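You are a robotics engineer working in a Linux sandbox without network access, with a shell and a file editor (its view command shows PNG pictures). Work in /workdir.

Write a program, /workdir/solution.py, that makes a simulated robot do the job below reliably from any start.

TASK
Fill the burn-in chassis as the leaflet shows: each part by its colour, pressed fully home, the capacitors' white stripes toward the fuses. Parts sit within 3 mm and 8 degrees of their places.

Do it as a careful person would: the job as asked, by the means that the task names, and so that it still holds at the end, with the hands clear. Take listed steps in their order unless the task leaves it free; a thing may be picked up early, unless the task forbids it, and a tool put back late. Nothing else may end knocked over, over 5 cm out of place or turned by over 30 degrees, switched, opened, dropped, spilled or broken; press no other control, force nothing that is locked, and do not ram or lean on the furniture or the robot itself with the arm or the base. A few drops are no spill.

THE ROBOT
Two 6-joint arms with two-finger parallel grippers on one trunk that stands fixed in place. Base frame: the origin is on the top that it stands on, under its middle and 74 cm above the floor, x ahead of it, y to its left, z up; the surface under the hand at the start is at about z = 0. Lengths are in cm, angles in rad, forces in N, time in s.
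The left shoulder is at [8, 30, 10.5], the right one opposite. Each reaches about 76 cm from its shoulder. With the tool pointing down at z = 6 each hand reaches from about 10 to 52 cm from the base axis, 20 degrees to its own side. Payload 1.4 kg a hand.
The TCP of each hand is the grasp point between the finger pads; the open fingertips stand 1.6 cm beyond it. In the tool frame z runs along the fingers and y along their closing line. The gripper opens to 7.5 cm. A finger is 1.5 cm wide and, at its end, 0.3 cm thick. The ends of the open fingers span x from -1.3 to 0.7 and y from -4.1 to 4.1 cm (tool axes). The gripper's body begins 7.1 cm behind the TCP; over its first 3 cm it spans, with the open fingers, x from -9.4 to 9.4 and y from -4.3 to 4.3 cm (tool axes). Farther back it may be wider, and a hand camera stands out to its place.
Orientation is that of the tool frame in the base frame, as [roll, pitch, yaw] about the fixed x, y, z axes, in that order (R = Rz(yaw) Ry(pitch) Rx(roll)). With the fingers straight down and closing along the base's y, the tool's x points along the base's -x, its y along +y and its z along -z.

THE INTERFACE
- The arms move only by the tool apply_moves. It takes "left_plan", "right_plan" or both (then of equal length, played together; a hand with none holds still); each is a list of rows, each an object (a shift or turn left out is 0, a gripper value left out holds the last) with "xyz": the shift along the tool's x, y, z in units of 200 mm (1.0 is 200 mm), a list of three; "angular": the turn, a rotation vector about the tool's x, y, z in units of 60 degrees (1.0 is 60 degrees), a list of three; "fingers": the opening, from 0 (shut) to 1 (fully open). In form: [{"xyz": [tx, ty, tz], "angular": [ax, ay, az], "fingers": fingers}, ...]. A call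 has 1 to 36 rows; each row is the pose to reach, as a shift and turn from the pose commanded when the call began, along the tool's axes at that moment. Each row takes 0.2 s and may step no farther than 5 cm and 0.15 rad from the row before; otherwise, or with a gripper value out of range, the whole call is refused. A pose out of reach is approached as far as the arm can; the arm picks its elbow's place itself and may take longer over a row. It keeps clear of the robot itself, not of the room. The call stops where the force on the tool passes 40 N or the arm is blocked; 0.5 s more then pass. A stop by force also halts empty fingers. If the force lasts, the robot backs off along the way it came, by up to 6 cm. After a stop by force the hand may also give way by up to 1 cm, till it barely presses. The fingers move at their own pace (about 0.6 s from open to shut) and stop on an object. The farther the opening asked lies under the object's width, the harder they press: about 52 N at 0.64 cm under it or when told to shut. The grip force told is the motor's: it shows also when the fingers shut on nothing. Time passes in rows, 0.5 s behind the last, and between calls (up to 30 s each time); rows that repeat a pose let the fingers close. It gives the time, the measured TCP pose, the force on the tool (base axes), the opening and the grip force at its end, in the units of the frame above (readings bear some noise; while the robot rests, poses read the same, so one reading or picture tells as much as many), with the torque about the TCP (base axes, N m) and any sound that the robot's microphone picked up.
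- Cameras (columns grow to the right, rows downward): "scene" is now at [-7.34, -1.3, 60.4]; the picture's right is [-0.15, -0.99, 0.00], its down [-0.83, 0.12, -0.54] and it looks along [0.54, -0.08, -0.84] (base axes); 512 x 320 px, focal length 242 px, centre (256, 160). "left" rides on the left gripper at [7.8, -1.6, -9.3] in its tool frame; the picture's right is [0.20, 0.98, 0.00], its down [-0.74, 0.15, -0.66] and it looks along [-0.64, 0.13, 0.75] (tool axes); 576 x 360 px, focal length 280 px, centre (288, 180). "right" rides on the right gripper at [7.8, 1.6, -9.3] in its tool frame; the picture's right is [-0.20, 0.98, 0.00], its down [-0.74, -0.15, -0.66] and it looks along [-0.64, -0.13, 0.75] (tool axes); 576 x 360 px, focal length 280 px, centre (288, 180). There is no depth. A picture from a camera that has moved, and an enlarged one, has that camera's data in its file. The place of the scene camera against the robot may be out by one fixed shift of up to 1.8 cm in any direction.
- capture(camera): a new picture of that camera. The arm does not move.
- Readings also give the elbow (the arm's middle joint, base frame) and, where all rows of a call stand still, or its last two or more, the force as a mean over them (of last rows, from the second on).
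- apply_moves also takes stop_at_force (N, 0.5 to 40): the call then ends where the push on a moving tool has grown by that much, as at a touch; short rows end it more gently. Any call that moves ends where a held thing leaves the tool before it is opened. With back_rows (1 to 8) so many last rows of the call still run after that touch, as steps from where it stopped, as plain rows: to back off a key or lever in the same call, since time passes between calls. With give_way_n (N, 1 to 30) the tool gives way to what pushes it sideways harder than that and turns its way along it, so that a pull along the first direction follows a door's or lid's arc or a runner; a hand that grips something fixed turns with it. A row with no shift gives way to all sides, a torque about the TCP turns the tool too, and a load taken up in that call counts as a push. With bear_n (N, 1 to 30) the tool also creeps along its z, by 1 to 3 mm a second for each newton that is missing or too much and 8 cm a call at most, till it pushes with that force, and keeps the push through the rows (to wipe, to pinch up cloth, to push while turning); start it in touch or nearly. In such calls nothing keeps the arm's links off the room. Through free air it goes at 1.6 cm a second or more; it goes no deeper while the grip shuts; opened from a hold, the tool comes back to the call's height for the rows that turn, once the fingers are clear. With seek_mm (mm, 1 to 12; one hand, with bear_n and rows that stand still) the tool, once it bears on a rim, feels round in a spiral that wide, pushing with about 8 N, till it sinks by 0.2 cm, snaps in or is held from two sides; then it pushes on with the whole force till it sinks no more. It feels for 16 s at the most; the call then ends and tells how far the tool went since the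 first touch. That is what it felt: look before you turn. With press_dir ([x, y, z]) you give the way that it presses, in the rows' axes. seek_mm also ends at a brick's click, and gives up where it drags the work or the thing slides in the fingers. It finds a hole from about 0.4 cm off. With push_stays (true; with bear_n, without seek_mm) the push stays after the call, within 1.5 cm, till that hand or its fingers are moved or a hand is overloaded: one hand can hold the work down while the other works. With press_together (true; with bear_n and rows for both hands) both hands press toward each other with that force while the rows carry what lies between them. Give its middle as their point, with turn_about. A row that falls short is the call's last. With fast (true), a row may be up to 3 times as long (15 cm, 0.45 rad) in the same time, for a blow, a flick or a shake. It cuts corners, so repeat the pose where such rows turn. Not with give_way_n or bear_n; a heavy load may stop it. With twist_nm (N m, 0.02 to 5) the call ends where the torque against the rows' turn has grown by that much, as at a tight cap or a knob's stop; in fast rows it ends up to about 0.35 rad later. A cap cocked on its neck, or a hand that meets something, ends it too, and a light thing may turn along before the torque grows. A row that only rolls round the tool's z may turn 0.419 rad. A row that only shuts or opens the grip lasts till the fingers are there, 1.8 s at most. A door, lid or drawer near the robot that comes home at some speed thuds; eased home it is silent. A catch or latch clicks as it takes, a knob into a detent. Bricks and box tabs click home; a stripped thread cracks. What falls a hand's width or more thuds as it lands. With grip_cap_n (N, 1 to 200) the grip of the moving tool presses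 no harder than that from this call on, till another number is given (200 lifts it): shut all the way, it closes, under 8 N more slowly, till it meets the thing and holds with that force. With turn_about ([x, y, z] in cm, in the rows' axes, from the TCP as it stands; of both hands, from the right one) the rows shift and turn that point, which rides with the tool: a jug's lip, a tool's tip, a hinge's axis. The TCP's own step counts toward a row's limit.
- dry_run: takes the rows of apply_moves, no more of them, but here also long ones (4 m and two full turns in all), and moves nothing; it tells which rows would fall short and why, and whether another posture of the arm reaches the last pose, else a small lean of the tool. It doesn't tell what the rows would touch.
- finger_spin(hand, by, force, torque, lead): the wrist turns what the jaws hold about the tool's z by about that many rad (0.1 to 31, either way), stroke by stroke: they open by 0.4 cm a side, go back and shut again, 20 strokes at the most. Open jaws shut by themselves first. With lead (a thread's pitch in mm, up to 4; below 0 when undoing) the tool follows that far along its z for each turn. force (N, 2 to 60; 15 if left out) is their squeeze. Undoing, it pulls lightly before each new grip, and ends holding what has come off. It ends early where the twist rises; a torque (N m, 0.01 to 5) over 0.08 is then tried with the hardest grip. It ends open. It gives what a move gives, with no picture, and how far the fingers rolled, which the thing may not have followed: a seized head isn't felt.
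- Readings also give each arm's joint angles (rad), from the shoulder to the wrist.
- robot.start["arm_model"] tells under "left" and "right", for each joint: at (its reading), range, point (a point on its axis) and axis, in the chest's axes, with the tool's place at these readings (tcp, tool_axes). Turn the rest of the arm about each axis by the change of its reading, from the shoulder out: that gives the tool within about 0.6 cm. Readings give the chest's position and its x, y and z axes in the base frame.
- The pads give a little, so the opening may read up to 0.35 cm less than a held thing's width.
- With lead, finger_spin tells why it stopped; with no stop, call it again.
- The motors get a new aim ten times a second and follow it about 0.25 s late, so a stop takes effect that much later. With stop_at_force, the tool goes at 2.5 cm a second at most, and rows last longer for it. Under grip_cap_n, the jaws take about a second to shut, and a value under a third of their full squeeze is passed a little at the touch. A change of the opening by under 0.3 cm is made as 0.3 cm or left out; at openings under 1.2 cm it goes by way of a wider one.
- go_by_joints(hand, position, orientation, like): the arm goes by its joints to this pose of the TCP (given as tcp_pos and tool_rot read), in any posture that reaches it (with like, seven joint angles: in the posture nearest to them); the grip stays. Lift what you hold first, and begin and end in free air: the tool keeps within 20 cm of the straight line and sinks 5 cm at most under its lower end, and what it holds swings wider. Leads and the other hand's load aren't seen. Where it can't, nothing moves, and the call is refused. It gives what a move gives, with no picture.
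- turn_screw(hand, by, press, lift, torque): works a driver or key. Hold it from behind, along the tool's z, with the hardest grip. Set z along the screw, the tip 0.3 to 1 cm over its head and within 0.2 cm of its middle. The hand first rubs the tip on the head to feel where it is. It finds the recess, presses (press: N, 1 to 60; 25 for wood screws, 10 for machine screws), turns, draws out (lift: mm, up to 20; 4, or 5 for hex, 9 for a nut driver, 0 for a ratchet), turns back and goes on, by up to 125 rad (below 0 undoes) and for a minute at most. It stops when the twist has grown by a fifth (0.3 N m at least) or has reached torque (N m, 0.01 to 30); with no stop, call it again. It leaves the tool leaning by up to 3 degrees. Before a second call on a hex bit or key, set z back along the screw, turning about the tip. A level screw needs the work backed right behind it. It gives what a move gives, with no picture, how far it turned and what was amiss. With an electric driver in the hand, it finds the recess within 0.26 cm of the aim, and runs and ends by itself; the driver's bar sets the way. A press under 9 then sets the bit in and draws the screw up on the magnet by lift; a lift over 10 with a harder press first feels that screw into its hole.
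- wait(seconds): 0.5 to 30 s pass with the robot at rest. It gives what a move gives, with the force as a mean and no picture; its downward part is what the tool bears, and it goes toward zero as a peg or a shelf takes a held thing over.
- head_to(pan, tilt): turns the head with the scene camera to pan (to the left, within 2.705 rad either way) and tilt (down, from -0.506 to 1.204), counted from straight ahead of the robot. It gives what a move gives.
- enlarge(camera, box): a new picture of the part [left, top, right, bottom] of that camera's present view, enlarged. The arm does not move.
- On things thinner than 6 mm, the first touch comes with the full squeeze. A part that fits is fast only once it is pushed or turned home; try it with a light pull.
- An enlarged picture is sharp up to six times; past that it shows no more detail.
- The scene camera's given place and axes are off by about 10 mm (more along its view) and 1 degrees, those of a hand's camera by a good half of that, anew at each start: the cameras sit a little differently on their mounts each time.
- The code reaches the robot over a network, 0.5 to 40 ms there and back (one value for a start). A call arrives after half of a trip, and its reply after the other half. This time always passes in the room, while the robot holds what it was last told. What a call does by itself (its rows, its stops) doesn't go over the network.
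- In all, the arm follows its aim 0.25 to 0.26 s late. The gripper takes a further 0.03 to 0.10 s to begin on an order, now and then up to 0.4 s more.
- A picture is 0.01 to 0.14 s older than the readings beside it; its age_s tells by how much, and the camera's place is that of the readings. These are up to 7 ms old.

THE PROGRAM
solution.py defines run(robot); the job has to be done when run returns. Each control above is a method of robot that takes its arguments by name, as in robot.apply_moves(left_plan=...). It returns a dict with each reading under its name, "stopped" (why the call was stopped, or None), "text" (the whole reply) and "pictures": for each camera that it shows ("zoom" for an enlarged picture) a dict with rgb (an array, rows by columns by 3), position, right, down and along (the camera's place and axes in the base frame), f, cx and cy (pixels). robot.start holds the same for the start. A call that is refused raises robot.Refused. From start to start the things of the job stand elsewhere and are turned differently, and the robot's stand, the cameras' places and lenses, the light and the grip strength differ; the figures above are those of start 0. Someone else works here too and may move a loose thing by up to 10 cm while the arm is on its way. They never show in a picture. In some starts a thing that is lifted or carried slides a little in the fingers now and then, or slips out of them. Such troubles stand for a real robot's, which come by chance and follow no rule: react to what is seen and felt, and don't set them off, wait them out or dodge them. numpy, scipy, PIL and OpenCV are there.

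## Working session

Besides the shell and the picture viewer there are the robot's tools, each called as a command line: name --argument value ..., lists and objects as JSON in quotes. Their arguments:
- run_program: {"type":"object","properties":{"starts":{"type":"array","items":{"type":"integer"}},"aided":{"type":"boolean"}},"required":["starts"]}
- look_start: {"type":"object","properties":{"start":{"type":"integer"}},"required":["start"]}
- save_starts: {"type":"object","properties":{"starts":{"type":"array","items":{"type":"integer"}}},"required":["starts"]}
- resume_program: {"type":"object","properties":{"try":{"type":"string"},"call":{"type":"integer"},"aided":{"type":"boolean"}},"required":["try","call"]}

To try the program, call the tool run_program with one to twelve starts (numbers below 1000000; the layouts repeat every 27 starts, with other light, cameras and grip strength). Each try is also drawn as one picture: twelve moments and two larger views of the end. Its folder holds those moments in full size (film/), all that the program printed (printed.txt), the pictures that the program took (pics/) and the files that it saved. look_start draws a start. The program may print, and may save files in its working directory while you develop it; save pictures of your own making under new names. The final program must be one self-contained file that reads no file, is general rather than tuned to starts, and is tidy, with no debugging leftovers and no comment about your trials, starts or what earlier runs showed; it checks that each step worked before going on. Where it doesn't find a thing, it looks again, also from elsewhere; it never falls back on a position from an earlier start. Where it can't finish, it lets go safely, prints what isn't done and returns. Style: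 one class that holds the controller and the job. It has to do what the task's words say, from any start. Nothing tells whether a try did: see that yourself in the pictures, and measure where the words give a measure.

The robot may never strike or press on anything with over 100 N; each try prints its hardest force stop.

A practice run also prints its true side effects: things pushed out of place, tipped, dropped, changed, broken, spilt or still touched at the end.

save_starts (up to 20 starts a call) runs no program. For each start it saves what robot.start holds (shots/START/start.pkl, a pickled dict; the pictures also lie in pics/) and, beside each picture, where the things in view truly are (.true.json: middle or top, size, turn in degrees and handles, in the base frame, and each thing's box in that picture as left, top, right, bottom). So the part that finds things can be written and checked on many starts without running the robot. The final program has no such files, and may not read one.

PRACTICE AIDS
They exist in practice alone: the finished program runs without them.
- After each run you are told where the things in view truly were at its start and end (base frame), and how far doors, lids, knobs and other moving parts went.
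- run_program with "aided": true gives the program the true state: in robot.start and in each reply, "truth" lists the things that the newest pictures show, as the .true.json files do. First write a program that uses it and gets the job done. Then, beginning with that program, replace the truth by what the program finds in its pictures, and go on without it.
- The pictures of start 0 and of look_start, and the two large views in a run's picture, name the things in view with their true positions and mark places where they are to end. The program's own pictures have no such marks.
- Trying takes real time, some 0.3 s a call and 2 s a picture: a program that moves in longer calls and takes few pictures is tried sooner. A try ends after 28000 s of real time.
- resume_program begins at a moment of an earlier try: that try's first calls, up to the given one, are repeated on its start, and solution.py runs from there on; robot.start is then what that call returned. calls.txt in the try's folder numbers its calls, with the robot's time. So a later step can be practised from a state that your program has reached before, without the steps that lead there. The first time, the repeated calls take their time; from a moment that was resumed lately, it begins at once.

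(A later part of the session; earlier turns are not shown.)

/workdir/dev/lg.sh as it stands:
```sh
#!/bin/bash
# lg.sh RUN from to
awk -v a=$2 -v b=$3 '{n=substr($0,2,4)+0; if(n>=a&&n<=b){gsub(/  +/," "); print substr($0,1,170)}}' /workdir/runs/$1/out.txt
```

```bash
cd /workdir; cat src/30_vision.py
```

```text
# ---------------------------------------------------------------- vision

# Hue, its range to either side, and least saturation, once the picture is white balanced.
HUES = {"red": (0, 10, 0.33), "orange": (23, 10, 0.27), "brown": (19, 11, 0.2),
        "yellow": (50, 9, 0.42), "blue": (220, 22, 0.33), "green": (150, 35, 0.17)}
DARK_PRINT = ("orange", "yellow")  # parts of other colours bear a white print
BOARD_COLOUR = np.array([0.9, 1.0, 1.07])
FAR = 999.0


def camera_pose(picture):
    axes = np.array([picture["right"], picture["down"], picture["along"]]).T
    return rigid(Rotation.from_matrix(axes).as_matrix(), picture["position"])


def make_view(picture, pose, gains):
    """A white balanced picture with its camera's pose."""
    rgb = cv2.GaussianBlur((picture["rgb"] * gains / 255).astype(np.float32), (0, 0), 0.8)
    return Record(rgb=rgb, hsv=cv2.cvtColor(rgb, cv2.COLOR_RGB2HSV), pose=pose, f=picture["f"],
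                  centre=np.array([picture["cx"], picture["cy"]]) - 0.5,
                  size=np.array(rgb.shape[1::-1]), depth=np.full(rgb.shape[:2], FAR, np.float32))


def project(view, points):
    """The pixels and depths of points."""
    local = (points - view.pose[:3, 3]) @ view.pose[:3, :3]
    depth = np.maximum(local[..., 2], 0.5)
    return view.centre + view.f * local[..., :2] / depth[..., None], depth


def rays(view, pixels):
    """The rays through pixels, each one unit of depth long."""
    flat = (pixels - view.centre) / view.f
    return np.concatenate([flat, np.ones_like(flat[..., :1])], -1) @ view.pose[:3, :3].T


def on_level(view, pixels, z):
    """Where the rays through pixels meet a level plane."""
    ray = rays(view, pixels)
    return view.pose[:3, 3] + ray * (z - view.pose[2, 3]) / np.minimum(ray[..., 2:], -1e-3)


def in_frame(view, pixels, margin=0):
    return ((pixels >= margin) & (pixels <= view.size - 1 - margin)).all(-1)


def lookup(image, pixels):
    """The image's values at the pixels, given as rows by columns by 2."""
    return cv2.remap(image, pixels.astype(np.float32), None, cv2.INTER_LINEAR, borderMode=cv2.BORDER_REPLICATE)


def depth_map(view, bodies):
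    """How far off the nearest of the bodies is at each pixel."""
    depth = np.full(view.size[::-1] // 2, FAR, np.float32)
    for body in bodies:
        pixels, depths = project(view, body.points)
        low, high = np.zeros(2, int), view.size // 2
        if depths.min() > 0.5:
            low, high = np.clip([pixels.min(0) / 2 - 1, pixels.max(0) / 2 + 2], low, high).astype(int)
        if depths.max() > 0.5 and (high > low).all():
            cells = grid(range(low[1], high[1]), range(low[0], high[0]))[:, ::-1]
            patch = depth[low[1]:high[1], low[0]:high[0]]
            hits = pierce(body, view.pose[:3, 3], rays(view, cells * 2 + 0.5))
            np.minimum(patch, hits.reshape(patch.shape), out=patch)
    return cv2.resize(depth, tuple(view.size), interpolation=cv2.INTER_NEAREST)


def mask_off(view, bodies):
    """The view with what lies behind the bodies marked as hidden."""
    return Record(**{**vars(view), "depth": depth_map(view, bodies)})


def reframed(view, frame):
    """The view with its camera's pose given in another frame."""
    return Record(**{**vars(view), "pose": invert(frame) @ view.pose})


def tint(view, colour):
    """How surely each pixel has the colour, from 0 to 1."""
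    hue, saturation, value = cv2.split(view.hsv)
    if colour == "white":
        return ramp(saturation, 0.3, 0.12) * ramp(value, 0.2, 0.6)
    middle, width, least = HUES[colour]
    sure = ramp(abs((hue - middle + 180) % 360 - 180), width + 3, width - 3)
    sure *= ramp(saturation, least - 0.06, least + 0.06) * ramp(saturation * value, 0.02, 0.05)
    vivid = np.maximum(ramp(saturation, 0.53, 0.63) * ramp(value, 0.3, 0.48), ramp(value, 0.6, 0.72))
    return sure * {"orange": 0.75 + 0.25 * vivid, "brown": 1 - vivid}.get(colour, 1)


def morph(image, operation, size):
    return cv2.morphologyEx(image, operation, np.ones([int(size / 2) * 2 + 3] * 2, np.uint8))


def evidence(view, shape, colour, scale):
    """How much each pixel speaks for each look of a patch, at so many pixels to the cm."""
    _, saturation, value = cv2.split(view.hsv)
    own, whiteness, level = tint(view, colour), value * (1 - saturation), value + 0.05
    grey = ramp(saturation, 0.13, 0.07) * ramp(value, 0.28, 0.4)
    against = 1 - 0.5 * np.maximum(ramp(saturation, 0.4, 0.55), ramp(value, 0.3, 0.2))
    glint = ramp(morph(whiteness, cv2.MORPH_TOPHAT, shape.thin * scale) / level, 0.1, 0.3)
    notch = morph(own, cv2.MORPH_BLACKHAT, shape.thin * scale)
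    strokes = morph(*(value, cv2.MORPH_BLACKHAT) if colour in DARK_PRINT else (whiteness, cv2.MORPH_TOPHAT), scale / 4)
    return np.stack([own - against * (1 - own),
                     0.4 * grey + 0.4 * ramp(saturation, 0.26, 0.1) - 0.2 - own,
                     0.9 * glint + notch - 0.55 - 1.1 * (1 - own) * ramp(saturation, 0.25, 0.45),
                     morph(ramp(strokes / level, 0.06, 0.2), cv2.MORPH_DILATE, scale / 5) - 0.5])


def agreement(view, maps, shape, skin, poses):
    """For each pose, the evidence summed over the pixels that the shape would cover."""
    local = (invert(view.pose) @ poses).astype(np.float32)
    patches = skin.T.astype(np.float32)
    x, y, z = (local[:, :3, :3] @ patches[:3] + local[:, :3, 3:]).swapaxes(0, 1)
    z = np.maximum(z, 0.5)
    u, v = x / z * np.float32(view.f) + np.float32(view.centre[0]), y / z * np.float32(view.f) + np.float32(view.centre[1])
    eye = invert(local)[:, :3, 3].astype(np.float32)
    facing = eye @ patches[3:6] - (patches[:3] * patches[3:6]).sum(0)
    pins = skin[:, 7] == METAL
    if pins.any():
        way = eye[:, :, None] - patches[:3, pins] + 1e-6
        ends = (np.array([-1, 1])[:, None, None, None] * shape.half[:, None] - patches[:3, pins]) / way
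        facing[:, pins] *= np.maximum(ends.min(0).max(1), 0) > ends.max(0).min(1)
    width, height = view.size
    inside = (u > 0) & (u < width - 1) & (v > 0) & (v < height - 1)
    index = np.where(inside, (v + 0.5).astype(np.int32) * width + (u + 0.5).astype(np.int32), 0)
    seen = inside & (facing > 0) & (z < view.depth.take(index) + 0.25)
    votes = maps.take(index + skin[:, 7].astype(np.int32) * width * height)
    mirror = ramp(facing / np.sqrt(x * x + y * y + z * z), 0.65, 0.3) * (skin[:, 7] == TINT)
    votes += mirror * (0.1 - votes.clip(max=0.1)) * shape.gloss  # a slanting surface mirrors other colours
    return (votes * seen * facing * patches[6] / (z * z * z)).sum(1) * view.f ** 2


def climb(score, poses, scatter, keep, rng, rounds=12):
    """Improve the best of the poses by ever smaller random steps; the best come first."""
    values = np.concatenate([score(batch) for batch in np.array_split(poses, len(poses) // 400 + 1)])
    best = np.argsort(-values)[:keep]
    poses, values = poses[best], values[best]
    for size in np.geomspace(1, 0.15, rounds):
        steps = rng.normal(size=(len(poses), 12, 6)) * scatter * size * (rng.random((len(poses), 12, 6)) < 0.6)
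        trials = nudge(poses[:, None], steps)
        results = score(trials.reshape(-1, 4, 4)).reshape(len(poses), -1)
        better = results.max(1) > values
        poses[better] = trials[better, results.argmax(1)[better]]
        values = np.maximum(values, results.max(1))
    return poses[np.argsort(-values)]


def outline(view, shape, pose):
    """Points on the border of the shape's tinted area, and its outward normals in the picture."""
    points, normals = [], []
    covered = np.zeros(view.depth.shape, np.uint8)
    for piece in shape.pieces:
        piece = carry(pose, piece)
        pixels, depth = project(view, piece)
        if depth.min() < 2 or not in_frame(view, pixels, -20).any():
            continue
        ring = cv2.convexHull(pixels.astype(np.float32), returnPoints=False)[:, 0]
        cv2.fillConvexPoly(covered, pixels[ring].round().astype(np.int32), 1)
        ring = np.r_[ring, ring[0]]
        sides = np.diff(pixels[ring], axis=0)
        arc = np.r_[0, np.cumsum(length(sides))]
        stops = np.arange(1, arc[-1], 4.0)
        points.append(np.stack([np.interp(stops, arc, piece[ring, i]) for i in range(3)], 1))
        normals.append(unit(sides[np.searchsorted(arc, stops) - 1]) @ [[0, -1], [1, 0]])
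    if not points:
        return np.zeros((0, 3)), np.zeros((0, 2))
    points, normals = np.concatenate(points), np.concatenate(normals)
    keep = lookup(covered, (project(view, points)[0] + 2 * normals)[None])[0] == 0
    if shape.name == "capacitor":
        keep &= ~on_stripe(carry(invert(pose), points), 0.3)
    elif shape.name == "chassis":
        keep &= carry(invert(pose), points)[:, 2] > SOCKET_TOP - 0.02  # the shaded sides have no clear edge
    else:  # a face that is seen nearly edge on mirrors what lies behind it
        sight = unit(view.pose[:3, 3] - points)
        out = normals @ view.pose[:3, :2].T
        out = unit(out - sight * np.sum(out * sight, 1, keepdims=True)) @ pose[:3, :3]
        facing = np.sum(np.sign(out) * (abs(out) > 0.96) * (sight @ pose[:3, :3]), 1)
        keep &= (facing < 0.015) | (facing > 0.2)
    spots = carry(pose, shape.marks[:, :3])
    across, up = shape.marks[:, 3:6] @ pose[:3, :3].T, shape.marks[:, 6:] @ pose[:3, :3].T
    along = project(view, spots + 0.01 * np.cross(up, across))[0] - project(view, spots)[0]
    sight = view.pose[:3, 3] - spots
    facing = np.sum(sight * up, 1) > length(sight) * np.maximum(0.3, 9 * length(sight) / view.f)
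    return np.r_[points[keep], spots[facing]], np.r_[normals[keep], unit(along[facing]) @ [[0, 1], [-1, 0]]]


def edges(view, shape, pose, inner, reach):
    """Match the outline to the picture's edges, within the reach in cm.

    Gives how each point's pixel moves along its normal as the pose is nudged, how far off its
    edge is, and how clear that is.
    """
    points, normals = outline(view, shape, pose)
    pixels, depth = project(view, points)
    keep = in_frame(view, pixels, 5)
    if keep.any():
        for offset in (-3, 0, 4):
            keep &= depth < lookup(view.depth, (pixels + offset * normals).round()[None])[0] + 0.3
    if not keep.any():
        return np.zeros((0, 6)), np.zeros(0), np.zeros(0)
    points, normals, pixels, depth = points[keep], normals[keep], pixels[keep], depth[keep]
    span = np.maximum(reach * view.f / depth, 2)[:, None]
    steps = np.arange(-int(span.max()) - 3, int(span.max()) + 4)
    lines = pixels[:, None] + steps[:, None] * normals[:, None]
    sideways = normals[:, None, ::-1] * [1.2, -1.2]
    colours = sum(lookup(view.rgb, lines + side * sideways) for side in (-1, 0, 1)) / 3
    slope = length(colours[:, 3:-1] - colours[:, 1:-3])
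    member = lookup(inner, lines)
    drop = np.clip(member[:, :-6] - member[:, 6:], 0.33 * shape.gloss, 1)
    before, here, after = slope[:, :-2], slope[:, 1:-1], slope[:, 2:]
    steps = steps[3:-3]
    merit = np.sqrt(here) * drop * (here >= before) * (here > after) * ramp(abs(steps), span * 2, 0)
    best = np.arange(len(points)), (merit * (abs(steps) <= span)).argmax(1)
    peak = 0.5 * (after - before)[best] / np.maximum((2 * here - before - after)[best], 1e-6)
    clarity = ramp(drop[best], 0.15, 0.6) * ramp(here[best], 0.01, 0.08) * (merit[best] > 0)
    slant = np.sum(normals * (pixels - view.centre), 1) / view.f
    pull = (np.c_[normals, -slant] * (view.f / depth)[:, None]) @ view.pose[:3, :3].T
    return np.c_[pull, np.cross(points - pose[:3, 3], pull)], steps[best[1]] + np.clip(peak, -1, 1), clarity


def refine(views, shape, colour, pose, slack, reaches=(0.35, 0.25, 0.15, 0.08, 0.05), prior=None, shifts=None):
    """Fit the shape's outline to the views, near the prior pose by the slack of each step.

    Views after the first may be off by a shift of their own. Gives the pose, these shifts,
    how many outline points match an edge, and their share of the visible ones.
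    """
    prior = pose if prior is None else prior
    inner = [tint(view, colour) for view in views]
    shifts = np.zeros((len(views), 3)) if shifts is None else shifts
    stiffness = 1 / np.r_[slack, np.full(3 * len(views) - 3, 0.1)] ** 2
    for reach in reaches:
        rows, misses, weights = [], [], []
        for i, view in enumerate(views):
            pulls, miss, clarity = edges(view, shape, shift(shifts[i]) @ pose, inner[i], reach)
            rows.append(np.concatenate([pulls] + [pulls[:, :3] * (i == k) for k in range(1, len(views))], 1))
            misses.append(miss)
            weights.append(clarity)
        rows, misses, weights = map(np.concatenate, (rows, misses, weights))
        scale = np.maximum(length(rows[:, :3]) * reach / 3, 0.9)
        drift = np.r_[gap(prior, pose), shifts[1:].ravel()]
        step = np.zeros(len(drift))
        for _ in range(5):
            trust = weights / (1 + ((misses - rows @ step) / scale) ** 2) ** 1.5 * 0.5
            belief = stiffness / (1 + stiffness * (drift + step) ** 2 / 9)
            information = rows.T * trust @ rows + np.diag(belief)
            step = np.linalg.solve(information, rows.T * trust @ misses - belief * drift)
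        pose = nudge(pose, step[:6])
        shifts[1:] += step[6:].reshape(-1, 3)
    matched = np.sum((abs(misses - rows @ step) < 1.5) & (weights > 0.2))
    return Record(pose=pose, shifts=shifts, matched=matched, share=matched / max(len(misses), 1))


def fit_chassis(view, rng, doubt):
    """A fit that gives the camera's pose by the chassis, or None; the view's may be off by the doubt."""
    pose, reaches = np.eye(4), (0.3, 0.2, 0.12, 0.08, 0.05)
    slack = doubt * np.array([1, 1, 0.6, 0.02, 0.02, 0.025])
    if doubt > 0.4:
        maps = 2 * np.stack([tint(view, "green"), tint(view, "white")]) - 1
        seeds = nudge(pose, rng.normal(size=(int(1200 * doubt), 6)) * slack)
        pose = climb(lambda poses: agreement(view, maps, CHASSIS, CHASSIS.coarse, poses),
                     seeds, slack / 3, 8, rng)[0]
        reaches = (0.9, 0.7, 0.5) + reaches
    fit = refine([view], CHASSIS, "white", pose, slack, reaches)
    fit.camera = invert(fit.pose) @ view.pose
    return fit if fit.share > 0.45 and fit.matched * fit.share > 30 else None


def board_colours(view):
    """The colours, with green as 1, of the kit board in a located and masked view."""
    pixels, depth = project(view, grid(spread(15, 1.5) - 1, spread(35, 1.5), [BOARD_TOP]))
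    seen = in_frame(view, pixels, 2) & (depth < lookup(view.depth, pixels[None])[0] + 0.3)
    colours = lookup(view.rgb, pixels[None])[0]
    colours = colours[seen & (colours.min(1) > 0.25) & (colours.max(1) < 0.97)]
    return colours / colours[:, 1:2]


def clearance(shape, poses, bodies):
    return distance(bodies, carry(poses, shape.probes), 1.5).min(-1)


def plausibility(shape, poses, bodies):
    """How well loose parts in these poses would rest among the bodies; 0 is best."""
    points = carry(poses, np.r_[shape.probes, shape.tips])
    room = distance(bodies, points, 1.5)
    sunk = np.maximum(-room[:, :len(shape.probes)].min(1) - 0.15, -points[..., 2].min(1) - 0.15)
    spans = (points - poses[:, None, :3, 3]) @ drum(1, [0], 8).T - 4 * np.maximum(room - 0.15, 0)[..., None]
    toppling = -spans.max(1).min(1)
    upright = abs(poses[:, 2, :3])
    lean = np.sqrt(np.maximum(1 - upright.max(1) ** 2, 0))
    if shape.name == "capacitor":
        lean = np.minimum(upright[:, 2], length(upright[:, :2]))
    return -0.6 * np.maximum(sunk, 0) - 0.12 * toppling.clip(0, 3) - 0.04 * ramp(lean, 0.05, 0.25)


def witness(view, shape, colour, pose):
    """What a view has to say on a part near this pose."""
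    scale = view.f / project(view, pose[:3, 3])[1]
    return Record(view=view, shape=shape, area=shape.area * scale ** 2, maps=evidence(view, shape, colour, scale))


def rate(seen, poses, fine=False):
    """How well each of the poses agrees with a witness; about 1 for a clear match."""
    return agreement(seen.view, seen.maps, seen.shape, seen.shape.fine if fine else seen.shape.coarse, poses) / seen.area


def resting_poses(view, shape, pixel, bodies, rng):
    """Poses in which a part that shows at the pixel could rest on the bodies."""
    faces = np.r_[about(EY, np.arange(4) * np.pi / 2), about(EX, [-np.pi / 2, np.pi / 2])]
    rolls = about(EZ, np.arange(0, 6.2, np.pi / 4) if shape.name == "capacitor" else np.zeros(1))
    flat = about(EZ, np.arange(0, 6.2, np.pi / 12))[:, None, None] @ faces[:, None] @ rolls
    spins = np.r_[flat.reshape(-1, 3, 3), Rotation.random(900, random_state=rng).as_matrix()]
    spots = np.array([on_level(view, pixel, z) for z in np.arange(0.5, 7.5, 0.4)])
    free = distance(bodies, spots) > 0.2
    poses = rigid(spins[:, None], spots[free][:10] if free.any() else spots[-1:])
    fits = clearance(shape, poses, bodies) > -0.25
    poses = poses[np.arange(len(poses)), np.where(fits.any(1), fits.argmax(1), -1)]
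    return nudge(poses, rng.normal(size=(len(poses), 6)) * [0.35, 0.35, 0, 0, 0, 0])


def distinct(shape, poses, count):
    """The first few of the poses that differ in more than the part's symmetry."""
    chosen = []
    for pose in poses:
        if all(apart(shape, pose, other) > 0.45 for other in chosen) and len(chosen) < count:
            chosen.append(pose)
    return chosen


def apart(shape, first, second):
    """How far the part's corners are from each other in two poses."""
    twins = [second] if shape.name == "capacitor" else [second, second @ HALF_TURN]
    return min(length(carry(first, shape.body.points) - carry(twin, shape.body.points)).max() for twin in twins)


def vote(seen, pose):
    """How well the witness agrees with each way round that a part with the outline of this pose may be."""
    return rate(seen, pose @ seen.shape.turns, True)


def best_shift(seen, pose):
    """The shift across the line of sight that best lays the pose on a witness."""
    steps = grid(*[np.linspace(-0.8, 0.8, 9)] * 2) @ seen.view.pose[:3, :2].T
    return steps[np.argmax(rate(seen, shift(steps) @ pose) - 0.08 * length(steps))]


def fit_loose(views, shape, colour, seeds, bodies, rng):
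    """The pose of a loose part that best explains the views, searched for from the seeds."""
    witnesses = [witness(view, shape, colour, seeds[0]) for view in views]
    scatter = np.array([0.25, 0.25, 0.2, 0.15, 0.15, 0.15])
    guesses = []
    for seen in witnesses:
        def score(poses):
            return rate(seen, poses) + plausibility(shape, poses, bodies)
        found = distinct(shape, climb(score, seeds, scatter, 30, rng), 4)
        twins = np.concatenate([pose @ shape.turns for pose in found[:2]])
        guesses += found + distinct(shape, climb(score, twins, scatter / 2, 16, rng, 6), 6)
    fits = []
    for guess in distinct(shape, guesses, 20):
        shifts = np.array([best_shift(seen, guess) for seen in witnesses])
        fit = refine(views, shape, colour, shift(shifts[0]) @ guess, [0.15, 0.15, 0.08, 0.06, 0.06, 0.06],
                     shifts=shifts - shifts[0])
        fit.ratings = [rate(seen, shift([offset]) @ fit.pose, True)[0] for seen, offset in zip(witnesses, fit.shifts)]
        fit.score = (fit.ratings[0] + 0.7 * np.maximum(fit.ratings[1:], 0).sum()) / (0.3 + 0.7 * len(views))
        fit.score += 0.15 * fit.share + plausibility(shape, fit.pose[None], bodies)[0] - 0.1 * length(fit.shifts).max()
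        fits.append(fit)
    fit = max(fits, key=lambda fit: fit.score)
    fit.votes = sum(vote(seen, shift(offset) @ fit.pose) for seen, offset in zip(witnesses, fit.shifts))
    return fit
```

```bash
cd /workdir; cat src/35_find.py | sed -n 1,140p; cat dev/t43.py; cat dev/store.py
```

```text
def blobs(mask, least):
    """The pixels of each patch of the mask that has at least this area, largest first."""
    _, labels, stats, _ = cv2.connectedComponentsWithStats(mask.astype(np.uint8))
    areas = stats[1:, cv2.CC_STAT_AREA]
    return [np.argwhere(labels == i + 1)[:, ::-1] * 1.0 for i in np.argsort(-areas) if areas[i] >= least]


def chassis_guesses(view):
    """Poses that the chassis may have, but for a half turn, by the green patches in a view in the base frame."""
    for pixels in blobs(tint(view, "green") > 0.5, 200)[:3]:
        centre, size, angle = cv2.minAreaRect(on_level(view, pixels, PANEL_TOP)[:, :2].astype(np.float32))
        yaw = np.radians(angle + 90 * (size[0] > size[1]))
        if 20 < max(size) < 40:
            yield rigid(about(EZ, yaw), (*centre, 0))


def leaflet_panels(view):
    """The pixels of the corners of green patches behind the chassis, and the sheet's pose by each."""
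    for pixels in blobs(tint(view, "green") > 0.5, 4e-3 * view.f ** 2)[:6]:
        ray = rays(view, pixels)
        upright = ray[:, :0:-1] / ray[:, :1]
        quad = pixels[(upright / upright.std(0) @ np.sign(PANEL_CORNERS).T).argmax(0)]
        spots = on_level(view, quad, np.repeat(PANEL_LEVELS, 2)[:, None])
        across = (spots[1] - spots[0] + spots[3] - spots[2]) / 2
        if spots[:, 0].min() > CHASSIS_HALF[0] + 2 and abs(length(across) - PANEL_WIDTH) < 1.5:
            yaw = np.arctan2(-across[0], across[1])
            yield quad, rigid(about(EZ, yaw), spots.mean(0) * (1, 1, 0))


def read_panel(view, quad):
    """The colour for each socket as a green panel shows it; None if it is not the view from above."""
    mapping = cv2.getPerspectiveTransform(PANEL_CORNERS.astype(np.float32), quad.astype(np.float32))
    patch = grid(spread(1.5, 0.1), spread(1.5, 0.1))
    pixels = {socket: cv2.perspectiveTransform((patch + (x, y))[None], mapping)
              for socket, (_, x, y) in SOCKETS.items()}
    colours = {}
    for name, choices in COLOURS.items():
        places = {socket: pixels[socket] for socket in SOCKETS if SOCKETS[socket][0] == name}
        if len(choices) == 1 and min(lookup(tint(view, choices[0]), at).mean() for at in places.values()) < 0.1:
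            return None
        blueness = np.array([lookup(view.rgb, at)[0].mean(0) @ (-1, 0, 1) for at in places.values()])
        if len(choices) == 2 and np.ptp(blueness) < 0.025:
            return None
        for socket, blue in zip(places, blueness > (blueness.min() + blueness.max()) / 2):
            colours[socket] = choices[0 if blue else -1]
    return colours


def fit_mount(views, width, mount):
    """The hand camera's pose on the tool, by its views of the shut and the open fingers; or None."""
    tips = [(0, APEX), (1, APEX + (width / 2 + 0.16) * EY), (1, APEX - (width / 2 + 0.16) * EY)]
    views = [Record(**{**vars(view), "pose": mount}) for view in views]
    greys = [view.rgb[..., 0] for view in views]
    up = unit(np.diff(project(views[0], np.array([APEX - EY, APEX + EY]))[0], axis=0)[0]) @ [[0, -1], [1, 0]]
    seen = []
    for i, tip in tips:
        dark = (np.percentile(greys[i], 3) + np.median(greys[i][:100])) / 2
        patches = blobs((greys[i] < dark) & (greys[1 - i] > greys[i] * 1.5), 150)
        pixels = np.concatenate([np.zeros((0, 2))] + patches)
        pixels = pixels[length(pixels - project(views[i], tip)[0]) < 80]
        if not len(pixels):
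            return None
        seen.append(pixels[pixels @ up > (pixels @ up).max() - 3].mean(0) + up * 1.5)

    def misses(step):
        views[0].pose = views[1].pose = nudge(mount, step)
        pixels = [project(views[i], tip)[0] for i, tip in tips]
        return np.r_[np.ravel(np.subtract(pixels, seen)), step / (0.6, 0.6, 0.6, 0.01, 0.01, 0.01)]

    fit = least_squares(misses, np.zeros(6))
    return nudge(mount, fit.x) if length(fit.fun) < 5 else None


def part_bodies(part):
    return [moved(part.shape.body, part.pose), moved(part.shape.pins, part.pose)]


def in_work_area(points):
    return (abs(points[..., :2] - WORK_AREA.centre) < WORK_AREA.half).all(-1)


def lookalikes(colour):
    """The kinds and colours of the parts that may pass for one of this colour."""
    return next(kinds for kinds in LOOKALIKES.values() if colour in dict(kinds).values())


def coloured_spots(view, known):
    """The places and colours of what shows in the work area besides the known bodies, nearest first."""
    covered = cv2.dilate((depth_map(view, known) < FAR).astype(np.uint8), np.ones((7, 7), np.uint8))
    spots = []
    for colour in LOOKALIKES:
        mask = (tint(view, colour) > 0.5) & (covered == 0)
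        inward = cv2.distanceTransform(mask.astype(np.uint8), cv2.DIST_L2, 3)
        for pixels in blobs(mask, 8):
            merit = lookup(inward, pixels[None, :30000])[0] - 0.2 * length(pixels[:30000] - pixels.mean(0))
            place = on_level(view, pixels[merit.argmax()], 2.0)
            area = len(pixels) * (project(view, place)[1] / view.f) ** 2
            if in_work_area(place) and 0.6 < area < 60:
                spots.append(Record(place=place, colour=colour))
    return sorted(spots, key=lambda spot: length(spot.place - view.pose[:3, 3]))


def recognise(views, place, colour, bodies, rng, guess=None):
    """The part that best explains a patch of the colour at this place in the first view, or None."""
    parts = []
    for name, shade in lookalikes(colour):
        shape = SHAPES[name]
        seeds = resting_poses(views[0], shape, project(views[0], place)[0], bodies, rng)
        if guess is not None:
            near = nudge(guess, rng.normal(size=(8, 1, 6)) * (0.2, 0.2, 0.1, 0, 0, 0)) @ shape.turns
            seeds = np.r_[near.reshape(-1, 4, 4), seeds]
        fit = fit_loose(views, shape, shade, seeds, bodies, rng)
        if fit.share > 0.3 and fit.ratings[0] * shape.area > 1.2:
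            parts.append(Record(shape=shape, colour=shade, pose=fit.pose, votes=fit.votes, merit=fit.score * shape.area))
    return max(parts, key=lambda part: part.merit, default=None)


def tinted_share(view, part, pose):
    """How much of the part's coloured surface shows its colour, if it has this pose; 1 if it is hidden."""
    scale = view.f / project(view, pose[:3, 3])[1]
    skin = part.shape.fine[part.shape.fine[:, 7] == TINT]
    own = tint(view, part.colour)
    votes, area = (agreement(view, image, part.shape, skin, pose[None])[0] for image in (own, np.ones_like(own)))
    return votes / area if area > 1.2 * scale ** 2 else 1.0


def still_there(view, part):
    """Whether the view leaves it open that the part lies where it was seen."""
    if tinted_share(view, part, part.pose) > 0.35:
        return True
    fit = refine([view], part.shape, part.colour, part.pose, np.repeat((0.05, 0.02), 3), (0.15, 0.08, 0.05))
    return fit.share > 0.6 and tinted_share(view, part, fit.pose) > 0.1
exec(open('/workdir/dev/lib.py').read())
# overlay of chassis and held part at given align calls: run state n1 n2 ...
run,state=sys.argv[1],sys.argv[2]; ns=[int(x) for x in sys.argv[3:]]
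j=restore(f'{run}/s{state}.pkl'); arm=j.holder(); part=arm.held; ims=[]
_v=_view
for kind,n,b in records(run):
    if kind=='fit_held' and int(state)<=n<=min(ns): part.pose=unpack(b)['out']
    if kind=='align' and n in ns:
        r=unpack(b); v=r['view']; k=3
        cam=v.pose.copy(); img=overlay(v,CHASSIS,r['after'],k=k,col=(0,0,255))
        v2=Record(**{**vars(v),'pose':arm.mount}); v2=mask_off(v2,finger_bodies(arm.width))
        fit=refine_held(v2,part,part.pose); part.pose=fit.pose
        overlay(v2,part.shape,fit.pose,img,k=k)
        c=(project(v2,carry(fit.pose,part.shape.tips).mean(0))[0]*k).astype(int)
        print(n,r['fits'],gd(fit.pose),fit.matched,fit.share,'cam in chassis',(invert(r['after'])@cam)[:3,3])
        x0,y0=np.clip(c-(400,280),0,np.array(img.shape[1::-1])-(800,560)); ims.append(img[y0:y0+560,x0:x0+800])
cv2.imwrite('/tmp/a.png',np.hstack(ims))


# ---- dev: compact pickles; views are rebuilt from the pictures of the runs in RUNS
import pickle,glob,json,zlib,io,functools
RUNS=[]
@functools.lru_cache(8)
def _index(run):
    calls=[int(l.split()[0]) for l in open(f'/workdir/runs/{run}/calls.txt') if l.split()[-1] in('enlarge','capture')]
    fs=sorted((f for f in glob.glob(f'/workdir/runs/{run}/pics/*.png') if not f.split('/')[-1].startswith('000')),key=lambda f:int(f.split('/')[-1].split('_')[0]))
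    return dict(zip(calls[len(calls)-len(fs):],fs))
def _view(n,pose,gains,depth):
    f=next(_index(r)[n] for r in RUNS if n in _index(r)); p=json.load(open(f[:-4]+'.json')); p['rgb']=cv2.imread(f)[...,::-1]
    v=_make_view(p,pose,gains); v.n=n; v.gains=gains
    v.depth=cv2.resize(np.frombuffer(zlib.decompress(depth),np.float16).reshape(v.size[::-1]//2).astype(np.float32),tuple(v.size),interpolation=cv2.INTER_NEAREST); return v
def _witness(view,name,colour,pose): return None
def _shape(name): return SHAPES[name]
_make_view=make_view; _mkwitness=witness
class Pk(pickle.Pickler):
    def persistent_id(s,o):
        if type(o) is Record:
            d=vars(o)
            if 'hsv' in d: return ('_view',(o.n,o.pose,o.gains,zlib.compress(o.depth[::2,::2].astype(np.float16).tobytes(),1)))
            if 'pieces' in d and o.name in SHAPES: return ('_shape',(o.name,))
class Un(pickle.Unpickler):
    def persistent_load(s,p): return globals()[p[0]](*p[1])
def pack(o): b=io.BytesIO(); Pk(b,4).dump(o); return b.getvalue()
def unpack(b): return Un(io.BytesIO(b)).load()
def records(run):
    RUNS[:]=[run]; f=open(f'/workdir/runs/{run}/vis.pkl','rb')
    while True:
        try: yield pickle.load(f)
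        except EOFError: return
def restore(path,robot=None,runs=()):
    RUNS[:]=[path.split('/')[0],*runs]; j=ChassisFiller.__new__(ChassisFiller); j.__dict__.update(unpack(open('/workdir/runs/'+path,'rb').read())); j.robot=robot; return j
```

```bash
cd /workdir; cat src/40_plan.py | sed -n '/^def refine_held/,$p' | head -120; grep -n "def fit_held" -A32 src/*.py | cut -d- -f3- | head -5; python3 dev/t43.py 039_start65 466 473 476 484
```

```text
def refine_held(view, part, grip):
    """Fit a held part's outline; it can slide and swing between the pads, and a round one can roll."""
    square = squared(part.shape, grip)
    frame = rigid(about(EY, np.arctan2(square[0, 2], square[2, 2])))
    slack = [0.3, 0.04, 0.3, 0.02, 0.1, 0.3 if part.shape.name == "capacitor" else 0.02]
    fit = refine([reframed(view, frame)], part.shape, part.colour, invert(frame) @ grip, slack,
                 (0.25, 0.2, 0.12, 0.08, 0.05), invert(frame) @ square)
    fit.pose = frame @ fit.pose
    return fit


def fit_offered(view, part, pose, rng):
    """The pose of a part that the other hand holds at about this pose; the view tells nothing of its distance."""
    sight = unit(pose[:3, 3] - view.pose[:3, 3])
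    side = unit(np.cross(view.pose[:3, 1], sight))
    frame = rigid(np.c_[side, np.cross(sight, side), sight])
    view, pose, shape = reframed(view, frame), invert(frame) @ pose, part.shape
    seen = witness(view, shape, part.colour, pose)
    scatter = np.array([0.25, 0.25, 0, 0.02, 0.02, 0.02])
    found = climb(lambda poses: rate(seen, poses) - 0.15 * length(poses[:, :3, 3] - pose[:3, 3]) ** 2,
                  nudge(pose, rng.normal(size=(300, 6)) * scatter), scatter / 2, 8, rng, 6)[0]
    fit = refine([view], shape, part.colour, found, [0.1, 0.1, 0.005, 0.02, 0.02, 0.02], (0.25, 0.15, 0.08, 0.05),
                 rigid(pose[:3, :3], found[:3, 3]))
    fit.votes, fit.pose = vote(seen, fit.pose), frame @ fit.pose
    return fit


def fit_seated(view, part, home):
    """The pose of a part that stands in its socket; None if it is not seen there, the right way round."""
    seen = witness(view, part.shape, part.colour, home)
    poses = shift(np.arange(0, KINDS[part.shape.name].pin + 0.2, 0.1)[:, None] * EZ) @ home
    fit = refine([view], part.shape, part.colour, poses[rate(seen, poses, True).argmax()],
                 [0.12, 0.12, 0.5, 0.06, 0.06, 0.05], (0.4, 0.3, 0.2, 0.12, 0.08, 0.05))
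    right, turned = rate(seen, fit.pose @ [np.eye(4), HALF_TURN], True)
    standing = apart(part.shape, fit.pose, shift((fit.pose[2, 3] - home[2, 3]) * EZ) @ home) < 0.7
    return fit.pose if standing and fit.share > 0.35 and right > max(-0.25, turned - 0.06) else None


def proudness(part):
    """How far the highest corner of a part's underside stands above its socket."""
    points = part.shape.body.points
    return carry(part.pose, points[points[:, 2] > 0])[:, 2].max() - SOCKET_TOP
src/40_plan.py:111:def fit_held(view, part, width, rng):
    """The grip on a part that best explains a view in the tool frame and the fingers' opening."""
    shape = part.shape
    seen = witness(view, shape, part.colour, part.pose)

476 [(0.3, 98, 0.67), (0.8, 97, 0.66), (2.0, 98, 0.67)] lean  36 roll -90 at [1.05 0.02 1.66] 27 0.47368421052631576 cam in chassis [-1.44 15.29 11.24]
484 [(0.3, 95, 0.66), (0.8, 97, 0.67), (2.0, 98, 0.68)] lean  36 roll -90 at [1.05 0.01 1.66] 28 0.49122807017543857 cam in chassis [-1.55 14.96 11.06]
```

```bash
cd /workdir; sed -n 105,140p src/40_plan.py
```

```text
        hands = {width: hand_bodies(width, (-1, 1), 0.45) for width in np.unique(own)}
        return np.array([distance(hands[width], carry(grip, points), 1.0).min(-1) for grip, width in zip(first, own)])

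    return np.minimum(one_way(grips, others), one_way(others, grips).T)


def fit_held(view, part, width, rng):
    """The grip on a part that best explains a view in the tool frame and the fingers' opening."""
    shape = part.shape
    seen = witness(view, shape, part.colour, part.pose)

    def belief(grips, prior):
        steps = gap(prior, grips)
        return -0.12 * ramp(length(steps[..., 3:]), 0.08, 0.4) - 0.06 * ramp(length(steps[..., :3]), 0.2, 0.7)

    def fit_near(prior):
        scatter = np.array([0.3, 0, 0.3, 0.1, 0.15, 0.1])
        found = climb(lambda grips: rate(seen, squared(shape, grips)) + belief(grips, prior),
                      nudge(prior, rng.normal(size=(400, 6)) * scatter * 1.3), scatter / 1.5, 16, rng)
        fits = [refine_held(view, part, grip) for grip in [prior] + distinct(shape, squared(shape, found), 4)]
        for fit in fits:
            fit.score = rate(seen, fit.pose[None], True)[0] + 0.5 * (fit.share - 1) + belief(fit.pose, prior)
        return max(fits, key=lambda fit: fit.score)

    fit = fit_near(squared(shape, part.pose))
    misfit = (grip_widths(shape, fit.pose @ shape.turns) - PAD_GIVE - width) / 0.2
    part.votes = part.votes + vote(seen, fit.pose) - 0.3 * np.minimum(misfit ** 2, 4)
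    if part.votes.max() > part.votes[0] + 0.03:
        best = shape.turns[part.votes.argmax()]
        part.votes = part.votes[abs(best @ shape.turns[:, None] - shape.turns).sum((2, 3)).argmin(1)]
        fit = fit_near(squared(shape, fit.pose @ best))
    fit.shown = tinted_share(view, part, fit.pose)
    return fit


def refine_held(view, part, grip):
```

View /tmp/a.png

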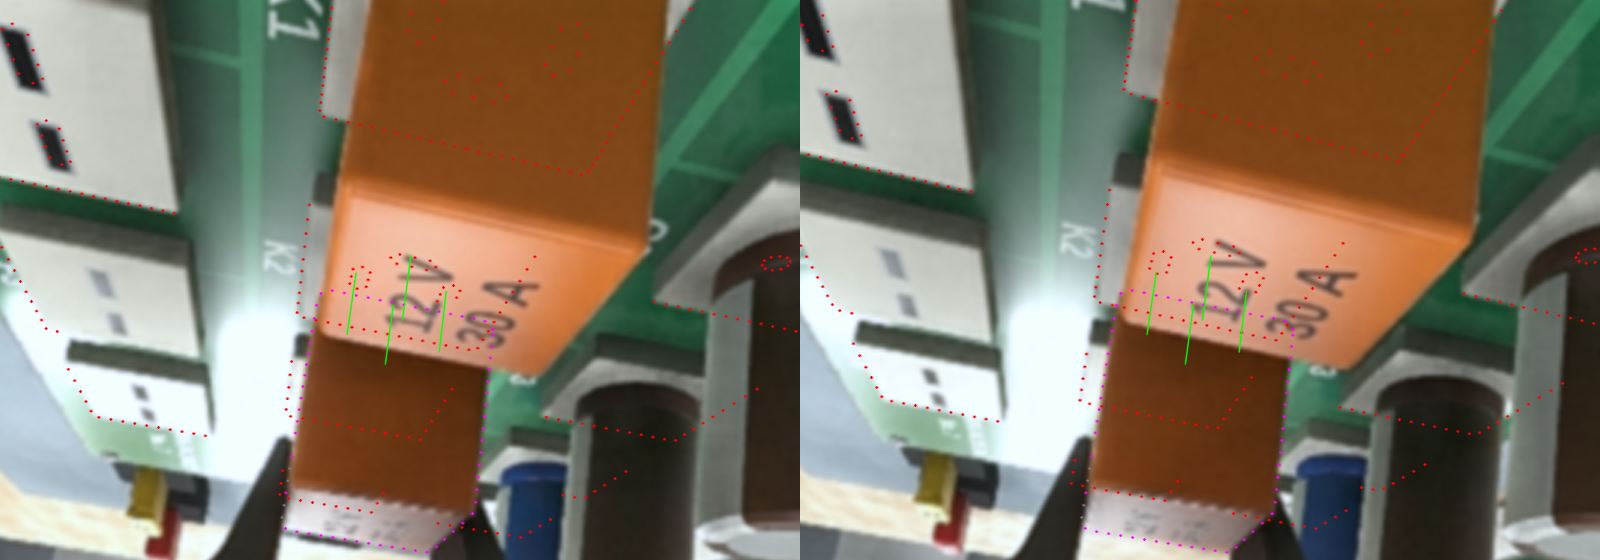

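```bash
cd /workdir; for r in runs/039_start*; do grep -E "PRESS|proud" $r/out.txt | awk '/PRESS/{if(l)print l; l=$NF; next}{for(i=1;i<=NF;i++) if($i=="proud") l=l" "$(i+1)}END{print l}' | awk '$2>0.4||NF>3' | tr '\n' ';'; echo; done; grep -n "def hidden_share" -A10 src/*.py; dev/lg.sh 039_start54 290 330
```

```text
F4 1.01 2.09;F3 0.66 0.34 0.20;
J2 0.25 0.27 0.26;F2 0.54 0.01;
C2 0.28 0.33 0.24;
K2 1.26 0.19;K3 0.62 0.41 0.13;
K2 0.41 0.10;K3 0.42 0.06;
K3 0.41 0.12;
F4 0.30 0.30 0.14;
J2 0.25 0.25 0.21;F3 0.50 0.06;
K1 0.37 0.28 0.19;K3 0.49 0.25 0.16;
K1 0.45 0.12;K2 0.58 0.09;J2 0.25 0.30 0.21;F1 0.66 0.11;
src/10_geom.py:123:def hidden_share(bodies, eyes, points):
src/10_geom.py-124-    """How many of the points the bodies hide from each of the eyes, from 0 to 1."""
src/10_geom.py-125-    return np.mean([np.min([pierce(body, point, eyes - point) for body in bodies], 0) < 1 for point in points], 0)
src/10_geom.py-126-
src/10_geom.py-127-
src/10_geom.py-128-# ---------------------------------------------------------------- arm kinematics
src/10_geom.py-129-
src/10_geom.py-130-JOINTS = [0, 1, 3, 4, 5, 6]
src/10_geom.py-131-
src/10_geom.py-132-
src/10_geom.py-133-def make_chain(model, chest):
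[ 290 410.6] align left [(0.3, 209, 0.86)] [0.15 0.27 0.29] [([37.5, -6.0, 2.5], -90.0)]
[ 290 410.6] pins [-0.74 -1.55 5.26 -0.29 -2.19 2.17] grip [1.28 0. 1.82] err [0.29 0.25 0.02]
[ 293 415.0] press (16,)
[ 294 416.9] F [-3.8 3.1 15.1]
[ 296 417.9] pins [-2.22 -3.9 -0.48 -0.62 -1.38 2.33] grip [1.26 0.01 1.87] err [ 0.27 0.33 -0.05]
[ 298 419.9] press (26,)
[ 299 421.9] F [-4.5 4.7 23.4]
[ 301 423.0] pins [-3.5 -2.9 -0.54 -0.67 -0.71 1.82] grip [1.25 0.01 1.88] err [ 0.27 0.34 -0.05]
[ 304 425.0] pins [-5.7 -2.97 0.05 -0.74 -0.02 1.68] grip [1.25 0.01 1.87] err [0.28 0.33 0. ]
[ 307 427.1] pins [-0.26 -0.72 3.38 0.41 -2.01 -0.17] grip [1.27 0.01 1.83] err [0.24 0.31 0.04]
[ 310 429.2] pins [-0.07 -0.59 3.45 0.46 -2.32 -0.21] grip [1.27 0. 1.83] err [0.25 0.32 0.04]
[ 311 431.5] press (16,)
[ 312 433.4] F [-0.9 0.6 15.7]
[ 314 434.4] pins [ 0.1 0.04 -3.73 1.28 -1.66 -0.49] grip [ 1.27 -0. 1.86] err [0.19 0.25 0.03]
[ 314 434.4] press (21, 27, 33)
[ 317 440.1] F [-2.8 0.5 36.5]
[ 321 444.9] PRESS C3
[ 322 447.9] !! apply_moves stopped in row 10 (left hand): the force on the tool passed its limit at 62 N (the readings are from after the stop); the commanded pose is no
[ 324 449.4] ** Setback: stopped in row 10 (left hand): the force on the tool passed its limit at 62 N (the readings are from after the stop); the commanded pose is now t
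[ 328 456.5] align scene [(0.3, 241, 0.96)] [ 0.03 -0.01 0. ] [([37.5, -6.0, 2.5], -90.0)]
```

```bash
cd /workdir; grep -E "PICK|PUSH|PASS|SEAT|PRESS|DONE|PUT|Setback|!!" runs/039_start54/out.txt | sed 's/  */ /g' | cut -c1-150 | awk '{n=substr($0,2,5)+0; if(n>=680) print}'
```

```text
[ 716 939.5] PRESS J1
[ 727 952.4] DONE J1 err [ 0.05 0.03 -0.01]
[ 727 952.4] PUSH right red [ 16.48 -31.71 1.35] [-2.33 1.15 0. ] cost 3.19
[ 756 994.6] PICK J2 right red [ 15.6 -27.25 1.68] cost 3.58 lean -45 roll 180 at [-0.41 0. 1.71] tilt 27 open 4.7
[ 759 1003.2] ** Setback: a part is no longer where it was
[ 823 1140.6] ** Setback: no part for J2 is found within reach
[ 886 1278.5] ** Setback: no part for J2 is found within reach
[ 924 1339.8] PICK J2 right red [ 5.55 -10.47 6.35] cost 1.36 lean 30 roll -90 at [0. 0. 1.3] tilt 24 open 2.8
[ 948 1387.4] SEAT J2 right lean 17 roll -90 at [0.26 0. 0.69]
[ 986 1423.5] PRESS J2
[ 988 1425.9] ** Setback: the part does not stand in its socket
[ 997 1432.0] PRESS J2
[ 999 1436.7] ** Setback: the part does not stand in its socket
[1009 1441.7] PICK J2 right red [ 16.46 -30.3 1.38] cost 3.63 lean 150 roll -90 at [-0.29 0. 1.8 ] tilt 30 open 2.8
[1021 1457.9] PASS right cost 3.60
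[1023 1464.2] ** Setback: the part has slid in the fingers
[1025 1468.4] PASS right cost 103.49
[1025 1468.4] ** Setback: the hands cannot meet
[1027 1470.9] PASS right cost 103.97
[1027 1470.9] ** Setback: the hands cannot meet
[1029 1473.0] PASS right cost 104.09
[1029 1473.0] ** Setback: the hands cannot meet
[1030 1474.9] PUT right
[1043 1487.7] PICK F1 right yellow [ -7.03 -18.89 4.06] cost 0.82 lean 15 roll -90 at [0.13 0. 1.29] tilt 14 open 2.0
[1058 1512.4] SEAT F1 right lean 31 roll -90 at [ 0.11 -0.02 1.18]
[1190 1629.3] ** Setback: the pins do not find their holes
[1193 1635.0] SEAT F1 right lean 34 roll 90 at [ 0.1 -0. 1.11]
[1326 1754.0] PRESS F1
[1337 1773.3] DONE F1 err [-0.08 -0.25 -0.16]
[1337 1773.3] PICK F2 right blue [-5.59 15.33 2.77] cost 5.76 lean -45 roll 0 at [0.36 0. 0.94] tilt 8 open 3.6
[1341 1784.1] ** Setback: the part does not lie as it seemed to
[1350 1792.9] PICK F2 left blue [-4.92 14.58 2.33] cost 6.26 lean 75 roll 0 at [-0.49 0. 1.47] tilt 32 open 4.0
[1352 1798.4] ** Setback: the part does not lie as it seemed to
[1361 1805.8] PUSH right blue [-5.63 14.78 2.34] [ 9.09 -3.09 0. ] cost 2.60
[1378 1839.6] PICK F2 left blue [ 1.23 12.92 1.2 ] cost 3.37 lean -75 roll 0 at [0. 0. 1.45] tilt 18 open 4.0
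[1390 1856.5] PASS left cost 1.58
[1401 1876.0] ** Setback: the fingers did not close on the part
[1407 1890.6] PASS left cost 1.51
[1423 1918.7] SEAT F4 right lean -2 roll -90 at [-0.16 -0.02 1.66]
[1574 2046.2] ** Setback: the pins do not find their holes
[1577 2050.5] SEAT F4 right lean -3 roll 90 at [-0.15 -0.02 1.63]
[1658 2124.2] PRESS F4
[1678 2150.9] ** Setback: the part does not stand in its socket
[1687 2157.3] PRESS F4
[1689 2162.7] ** Setback: the part does not stand in its socket
[1697 2168.0] PICK F3 left yellow [-6.5 32.98 1.31] cost 1.87 lean -90 roll 0 at [0.5 0. 1.3] tilt 8 open 4.6
[1707 2180.1] PASS left cost 1.55
[1723 2208.6] SEAT F3 right lean 17 roll 89 at [ 0.33 -0.03 1.59]
[1857 2322.9] PRESS F3
[1875 2345.5] PRESS F3
[1886 2360.9] DONE F3 err [ 0.01 -0.05 -0.76]
[1886 2360.9] PICK F4 right blue [-20.8 1.51 0.51] cost 2.28 lean -90 roll 0 at [0. 0. 1.3] tilt 5 open 4.6
[1896 2372.6] PASS right cost 2.34
[1912 2402.5] SEAT F4 left lean 38 roll 90 at [ 0.95 -0.01 1.38]
[1921 2411.2] ** Setback: the sockets are not seen
[1924 2416.8] SEAT F2 left lean 39 roll -90 at [ 1. -0. 1.32]
[2001 2475.0] ** Setback: the sockets are not seen
[2004 2480.4] SEAT F2 left lean 45 roll -90 at [0.93 0.01 1.67]
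[2035 2504.7] ** Setback: the part is not seen in the fingers
[2038 2510.2] SEAT F2 left lean 37 roll -90 at [0.79 0.01 1.66]
```

```bash
cd /workdir; dev/lg.sh 039_start54 727 1012 | grep -v look_closer | head -120; sed -n '318,324p' runs/039_start54/calls.txt | cut -c1-200
```

```text
[ 727 952.4] proud 0.12 lean 0.4 right tilt 0 err [ 0.05 0.03 -0.01]
[ 727 952.4] DONE J1 err [ 0.05 0.03 -0.01]
[ 727 952.4] PUSH right red [ 16.48 -31.71 1.35] [-2.33 1.15 0. ] cost 3.19
[ 729 958.5] located red link [ 16.81 -31.67 1.11] [-0.95 0.27 0.13] m 0.73 err [0.05 0.25 0.31]
[ 743 978.0] survey 5
[ 749 978.0] survey 5
[ 756 994.6] PICK J2 right red [ 15.6 -27.25 1.68] cost 3.58 lean -45 roll 180 at [-0.41 0. 1.71] tilt 27 open 4.7
[ 759 1003.2] ** Setback: a part is no longer where it was
[ 767 1007.8] survey 5
[ 773 1007.8] survey 5
[ 823 1140.6] ** Setback: no part for J2 is found within reach
[ 833 1144.2] survey 5
[ 839 1144.2] survey 5
[ 886 1278.5] ** Setback: no part for J2 is found within reach
[ 896 1282.7] survey 5
[ 902 1282.7] survey 5
[ 924 1339.8] PICK J2 right red [ 5.55 -10.47 6.35] cost 1.36 lean 30 roll -90 at [0. 0. 1.3] tilt 24 open 2.8
[ 928 1351.8] located red link [ 5.27 -10.77 5.55] [-0.01 -0.05 -1. ] m 0.71 err [ 0.06 -0.01 0.05]
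[ 936 1360.7] closed right w 1.12 lean 16 roll -90 at [0.21 0. 0.75] miss [-0.21 -0.01 0.33]
[ 937 1362.4] press (-8,)
[ 938 1364.3] F [ -2.1 -1. -11. ]
[ 939 1365.0] press (-16,)
[ 940 1366.9] F [ -4.8 -1.6 -15.5]
[ 941 1367.6] press (-24,)
[ 942 1369.5] F [ 1.8 1.9 -17.3]
[ 943 1370.5] press (-32,)
[ 944 1378.0] F [ -1.1 3.7 -20.5]
[ 945 1378.9] press (-32,)
[ 946 1386.4] F [ -0.3 3.5 -19. ]
[ 948 1387.4] held lean 17 roll -90 at [0.26 0. 0.69] score 0.62 share 1.00 shown 0.85 moved 0.11
[ 948 1387.4] err [ 0.16 -0.05 0.04]
[ 948 1387.4] SEAT J2 right lean 17 roll -90 at [0.26 0. 0.69]
[ 950 1389.5] align right [(0.3,), (0.8, 159, 0.79)] [-2.12 -0.98 -7.63] [([35.5, -7.0, 3.1], -98.0)]
[ 951 1389.5] held lean 13 roll 91 at [0.26 0.02 0.74] score 0.62 share 0.99 shown 0.84 moved 0.20
[ 951 1389.5] err [-0.2 0.03 0.15]
[ 954 1392.3] align right [(0.3,), (0.8, 156, 0.78)] [ -3.85 -1.27 -13.28] [([33.5, -7.2, 3.0], -103.0)]
[ 954 1392.3] pins [ -0.06 0.57 -15.29 -0.14 0.31 0.8 ] grip [0.25 0.01 0.77] err [ 0.42 -0.05 -0.74]
[ 957 1394.7] align right [(0.3,), (0.8, 157, 0.87)] [ -4.31 -1.38 -15.35] [([33.0, -7.3, 3.3], -105.0)]
[ 957 1394.7] pins [ -0.03 0.5 -15.28 -0.2 0.23 0.66] grip [0.25 0. 0.78] err [ 0.33 -0.14 -1.34]
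[ 960 1396.8] align right [(0.3,), (0.8, 165, 0.88)] [ -4.31 -1.38 -15.35] [([32.8, -7.3, 3.6], -106.0)]
[ 960 1396.8] pins [ 0. 0.34 -15.17 -0.41 0.19 0.51] grip [0.26 0. 0.77] err [ 0.73 -0.15 -1.83]
[ 963 1399.1] align right [(0.3,), (0.8, 162, 0.81)] [ -4.89 -1.51 -17.37] [([32.3, -7.4, 3.9], -107.0)]
[ 963 1399.1] pins [ 0.09 0.48 -15.2 -0.09 0.05 0.64] grip [0.26 0. 0.78] err [ 0.63 -0.35 -2.43]
[ 966 1401.3] align right [(0.3,), (0.8, 163, 0.82)] [ -4.89 -1.51 -17.37] [([32.0, -7.3, 4.2], -108.0)]
[ 966 1401.3] pins [ 0.06 0.61 -15.2 0.16 0.06 0.71] grip [0.26 0. 0.79] err [ 1.03 -0.45 -2.93]
[ 969 1403.7] align right [(0.3,), (0.8, 163, 0.81)] [ -4.89 -1.51 -17.37] [([31.9, -7.3, 4.5], -108.0)]
[ 969 1403.7] pins [ 0.01 0.28 -15.11 -0.35 0.12 0.59] grip [0.26 0. 0.78] err [ 1.33 -0.46 -3.22]
[ 972 1405.9] align right [(0.3,), (0.8, 165, 0.8)] [ -5.3 -1.53 -18.45] [([31.6, -7.3, 4.7], -109.0)]
[ 972 1405.9] pins [ -0.01 0.26 -15.06 -0.3 0.12 0.65] grip [0.27 0. 0.78] err [ 1.09 -0.61 -3.62]
[ 975 1410.6] press (16,)
[ 978 1413.2] align right [(0.3,), (0.8, 163, 0.76)] [ -6.56 -1.71 -23.5 ] [([30.5, -7.7, 3.5], -113.0)]
[ 979 1413.2] held lean 4 roll 90 at [0.28 0. 0.83] score 0.63 share 0.99 shown 0.82 moved 0.25
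[ 979 1413.2] err [0.2 0.13 0.03]
[ 979 1413.2] pins [ -0.23 0.11 -14.69 -0.29 0.12 0.26] grip [0.28 0. 0.83] err [ 0.75 -0.11 -1.48]
[ 979 1413.2] press (21, 27, 33)
[ 982 1419.1] F [ 2.1 0. 30.9]
[ 986 1423.5] PRESS J2
[ 988 1425.9] align right [(0.3,), (0.8, 168, 0.95)] [ -6.56 -1.71 -23.5 ] [([30.7, -7.7, 3.4], -114.0)]
[ 988 1425.9] ** Setback: the part does not stand in its socket
[ 997 1432.0] survey 5
[ 997 1432.0] PRESS J2
[ 999 1436.7] align right [(0.3,), (0.8, 73, 0.72)] [ -6.95 -1.78 -23.44] [([30.7, -7.7, 3.4], -114.0)]
[ 999 1436.7] ** Setback: the part does not stand in its socket
[1002 1441.7] align scene [(0.3, 211, 0.64), (0.8, 251, 0.76)] [ -6.95 -1.78 -23.44] [([30.7, -7.7, 3.4], -114.0)]
[1009 1441.7] survey 7
[1009 1441.7] PICK J2 right red [ 16.46 -30.3 1.38] cost 3.63 lean 150 roll -90 at [-0.29 0. 1.8 ] tilt 30 open 2.8
[1011 1447.3] located red link [ 16.27 -30.42 1.44] [ 0.03 -0.02 1. ] m 0.74 err [-0.01 -0.34 0.14]
318 441.5 s apply_moves
319 442.2 s apply_moves
320 443.4 s apply_moves
321 444.9 s apply_moves
322 447.9 s apply_moves
323 448.6 s go_by_joints
324 449.4 s go_by_joints
```

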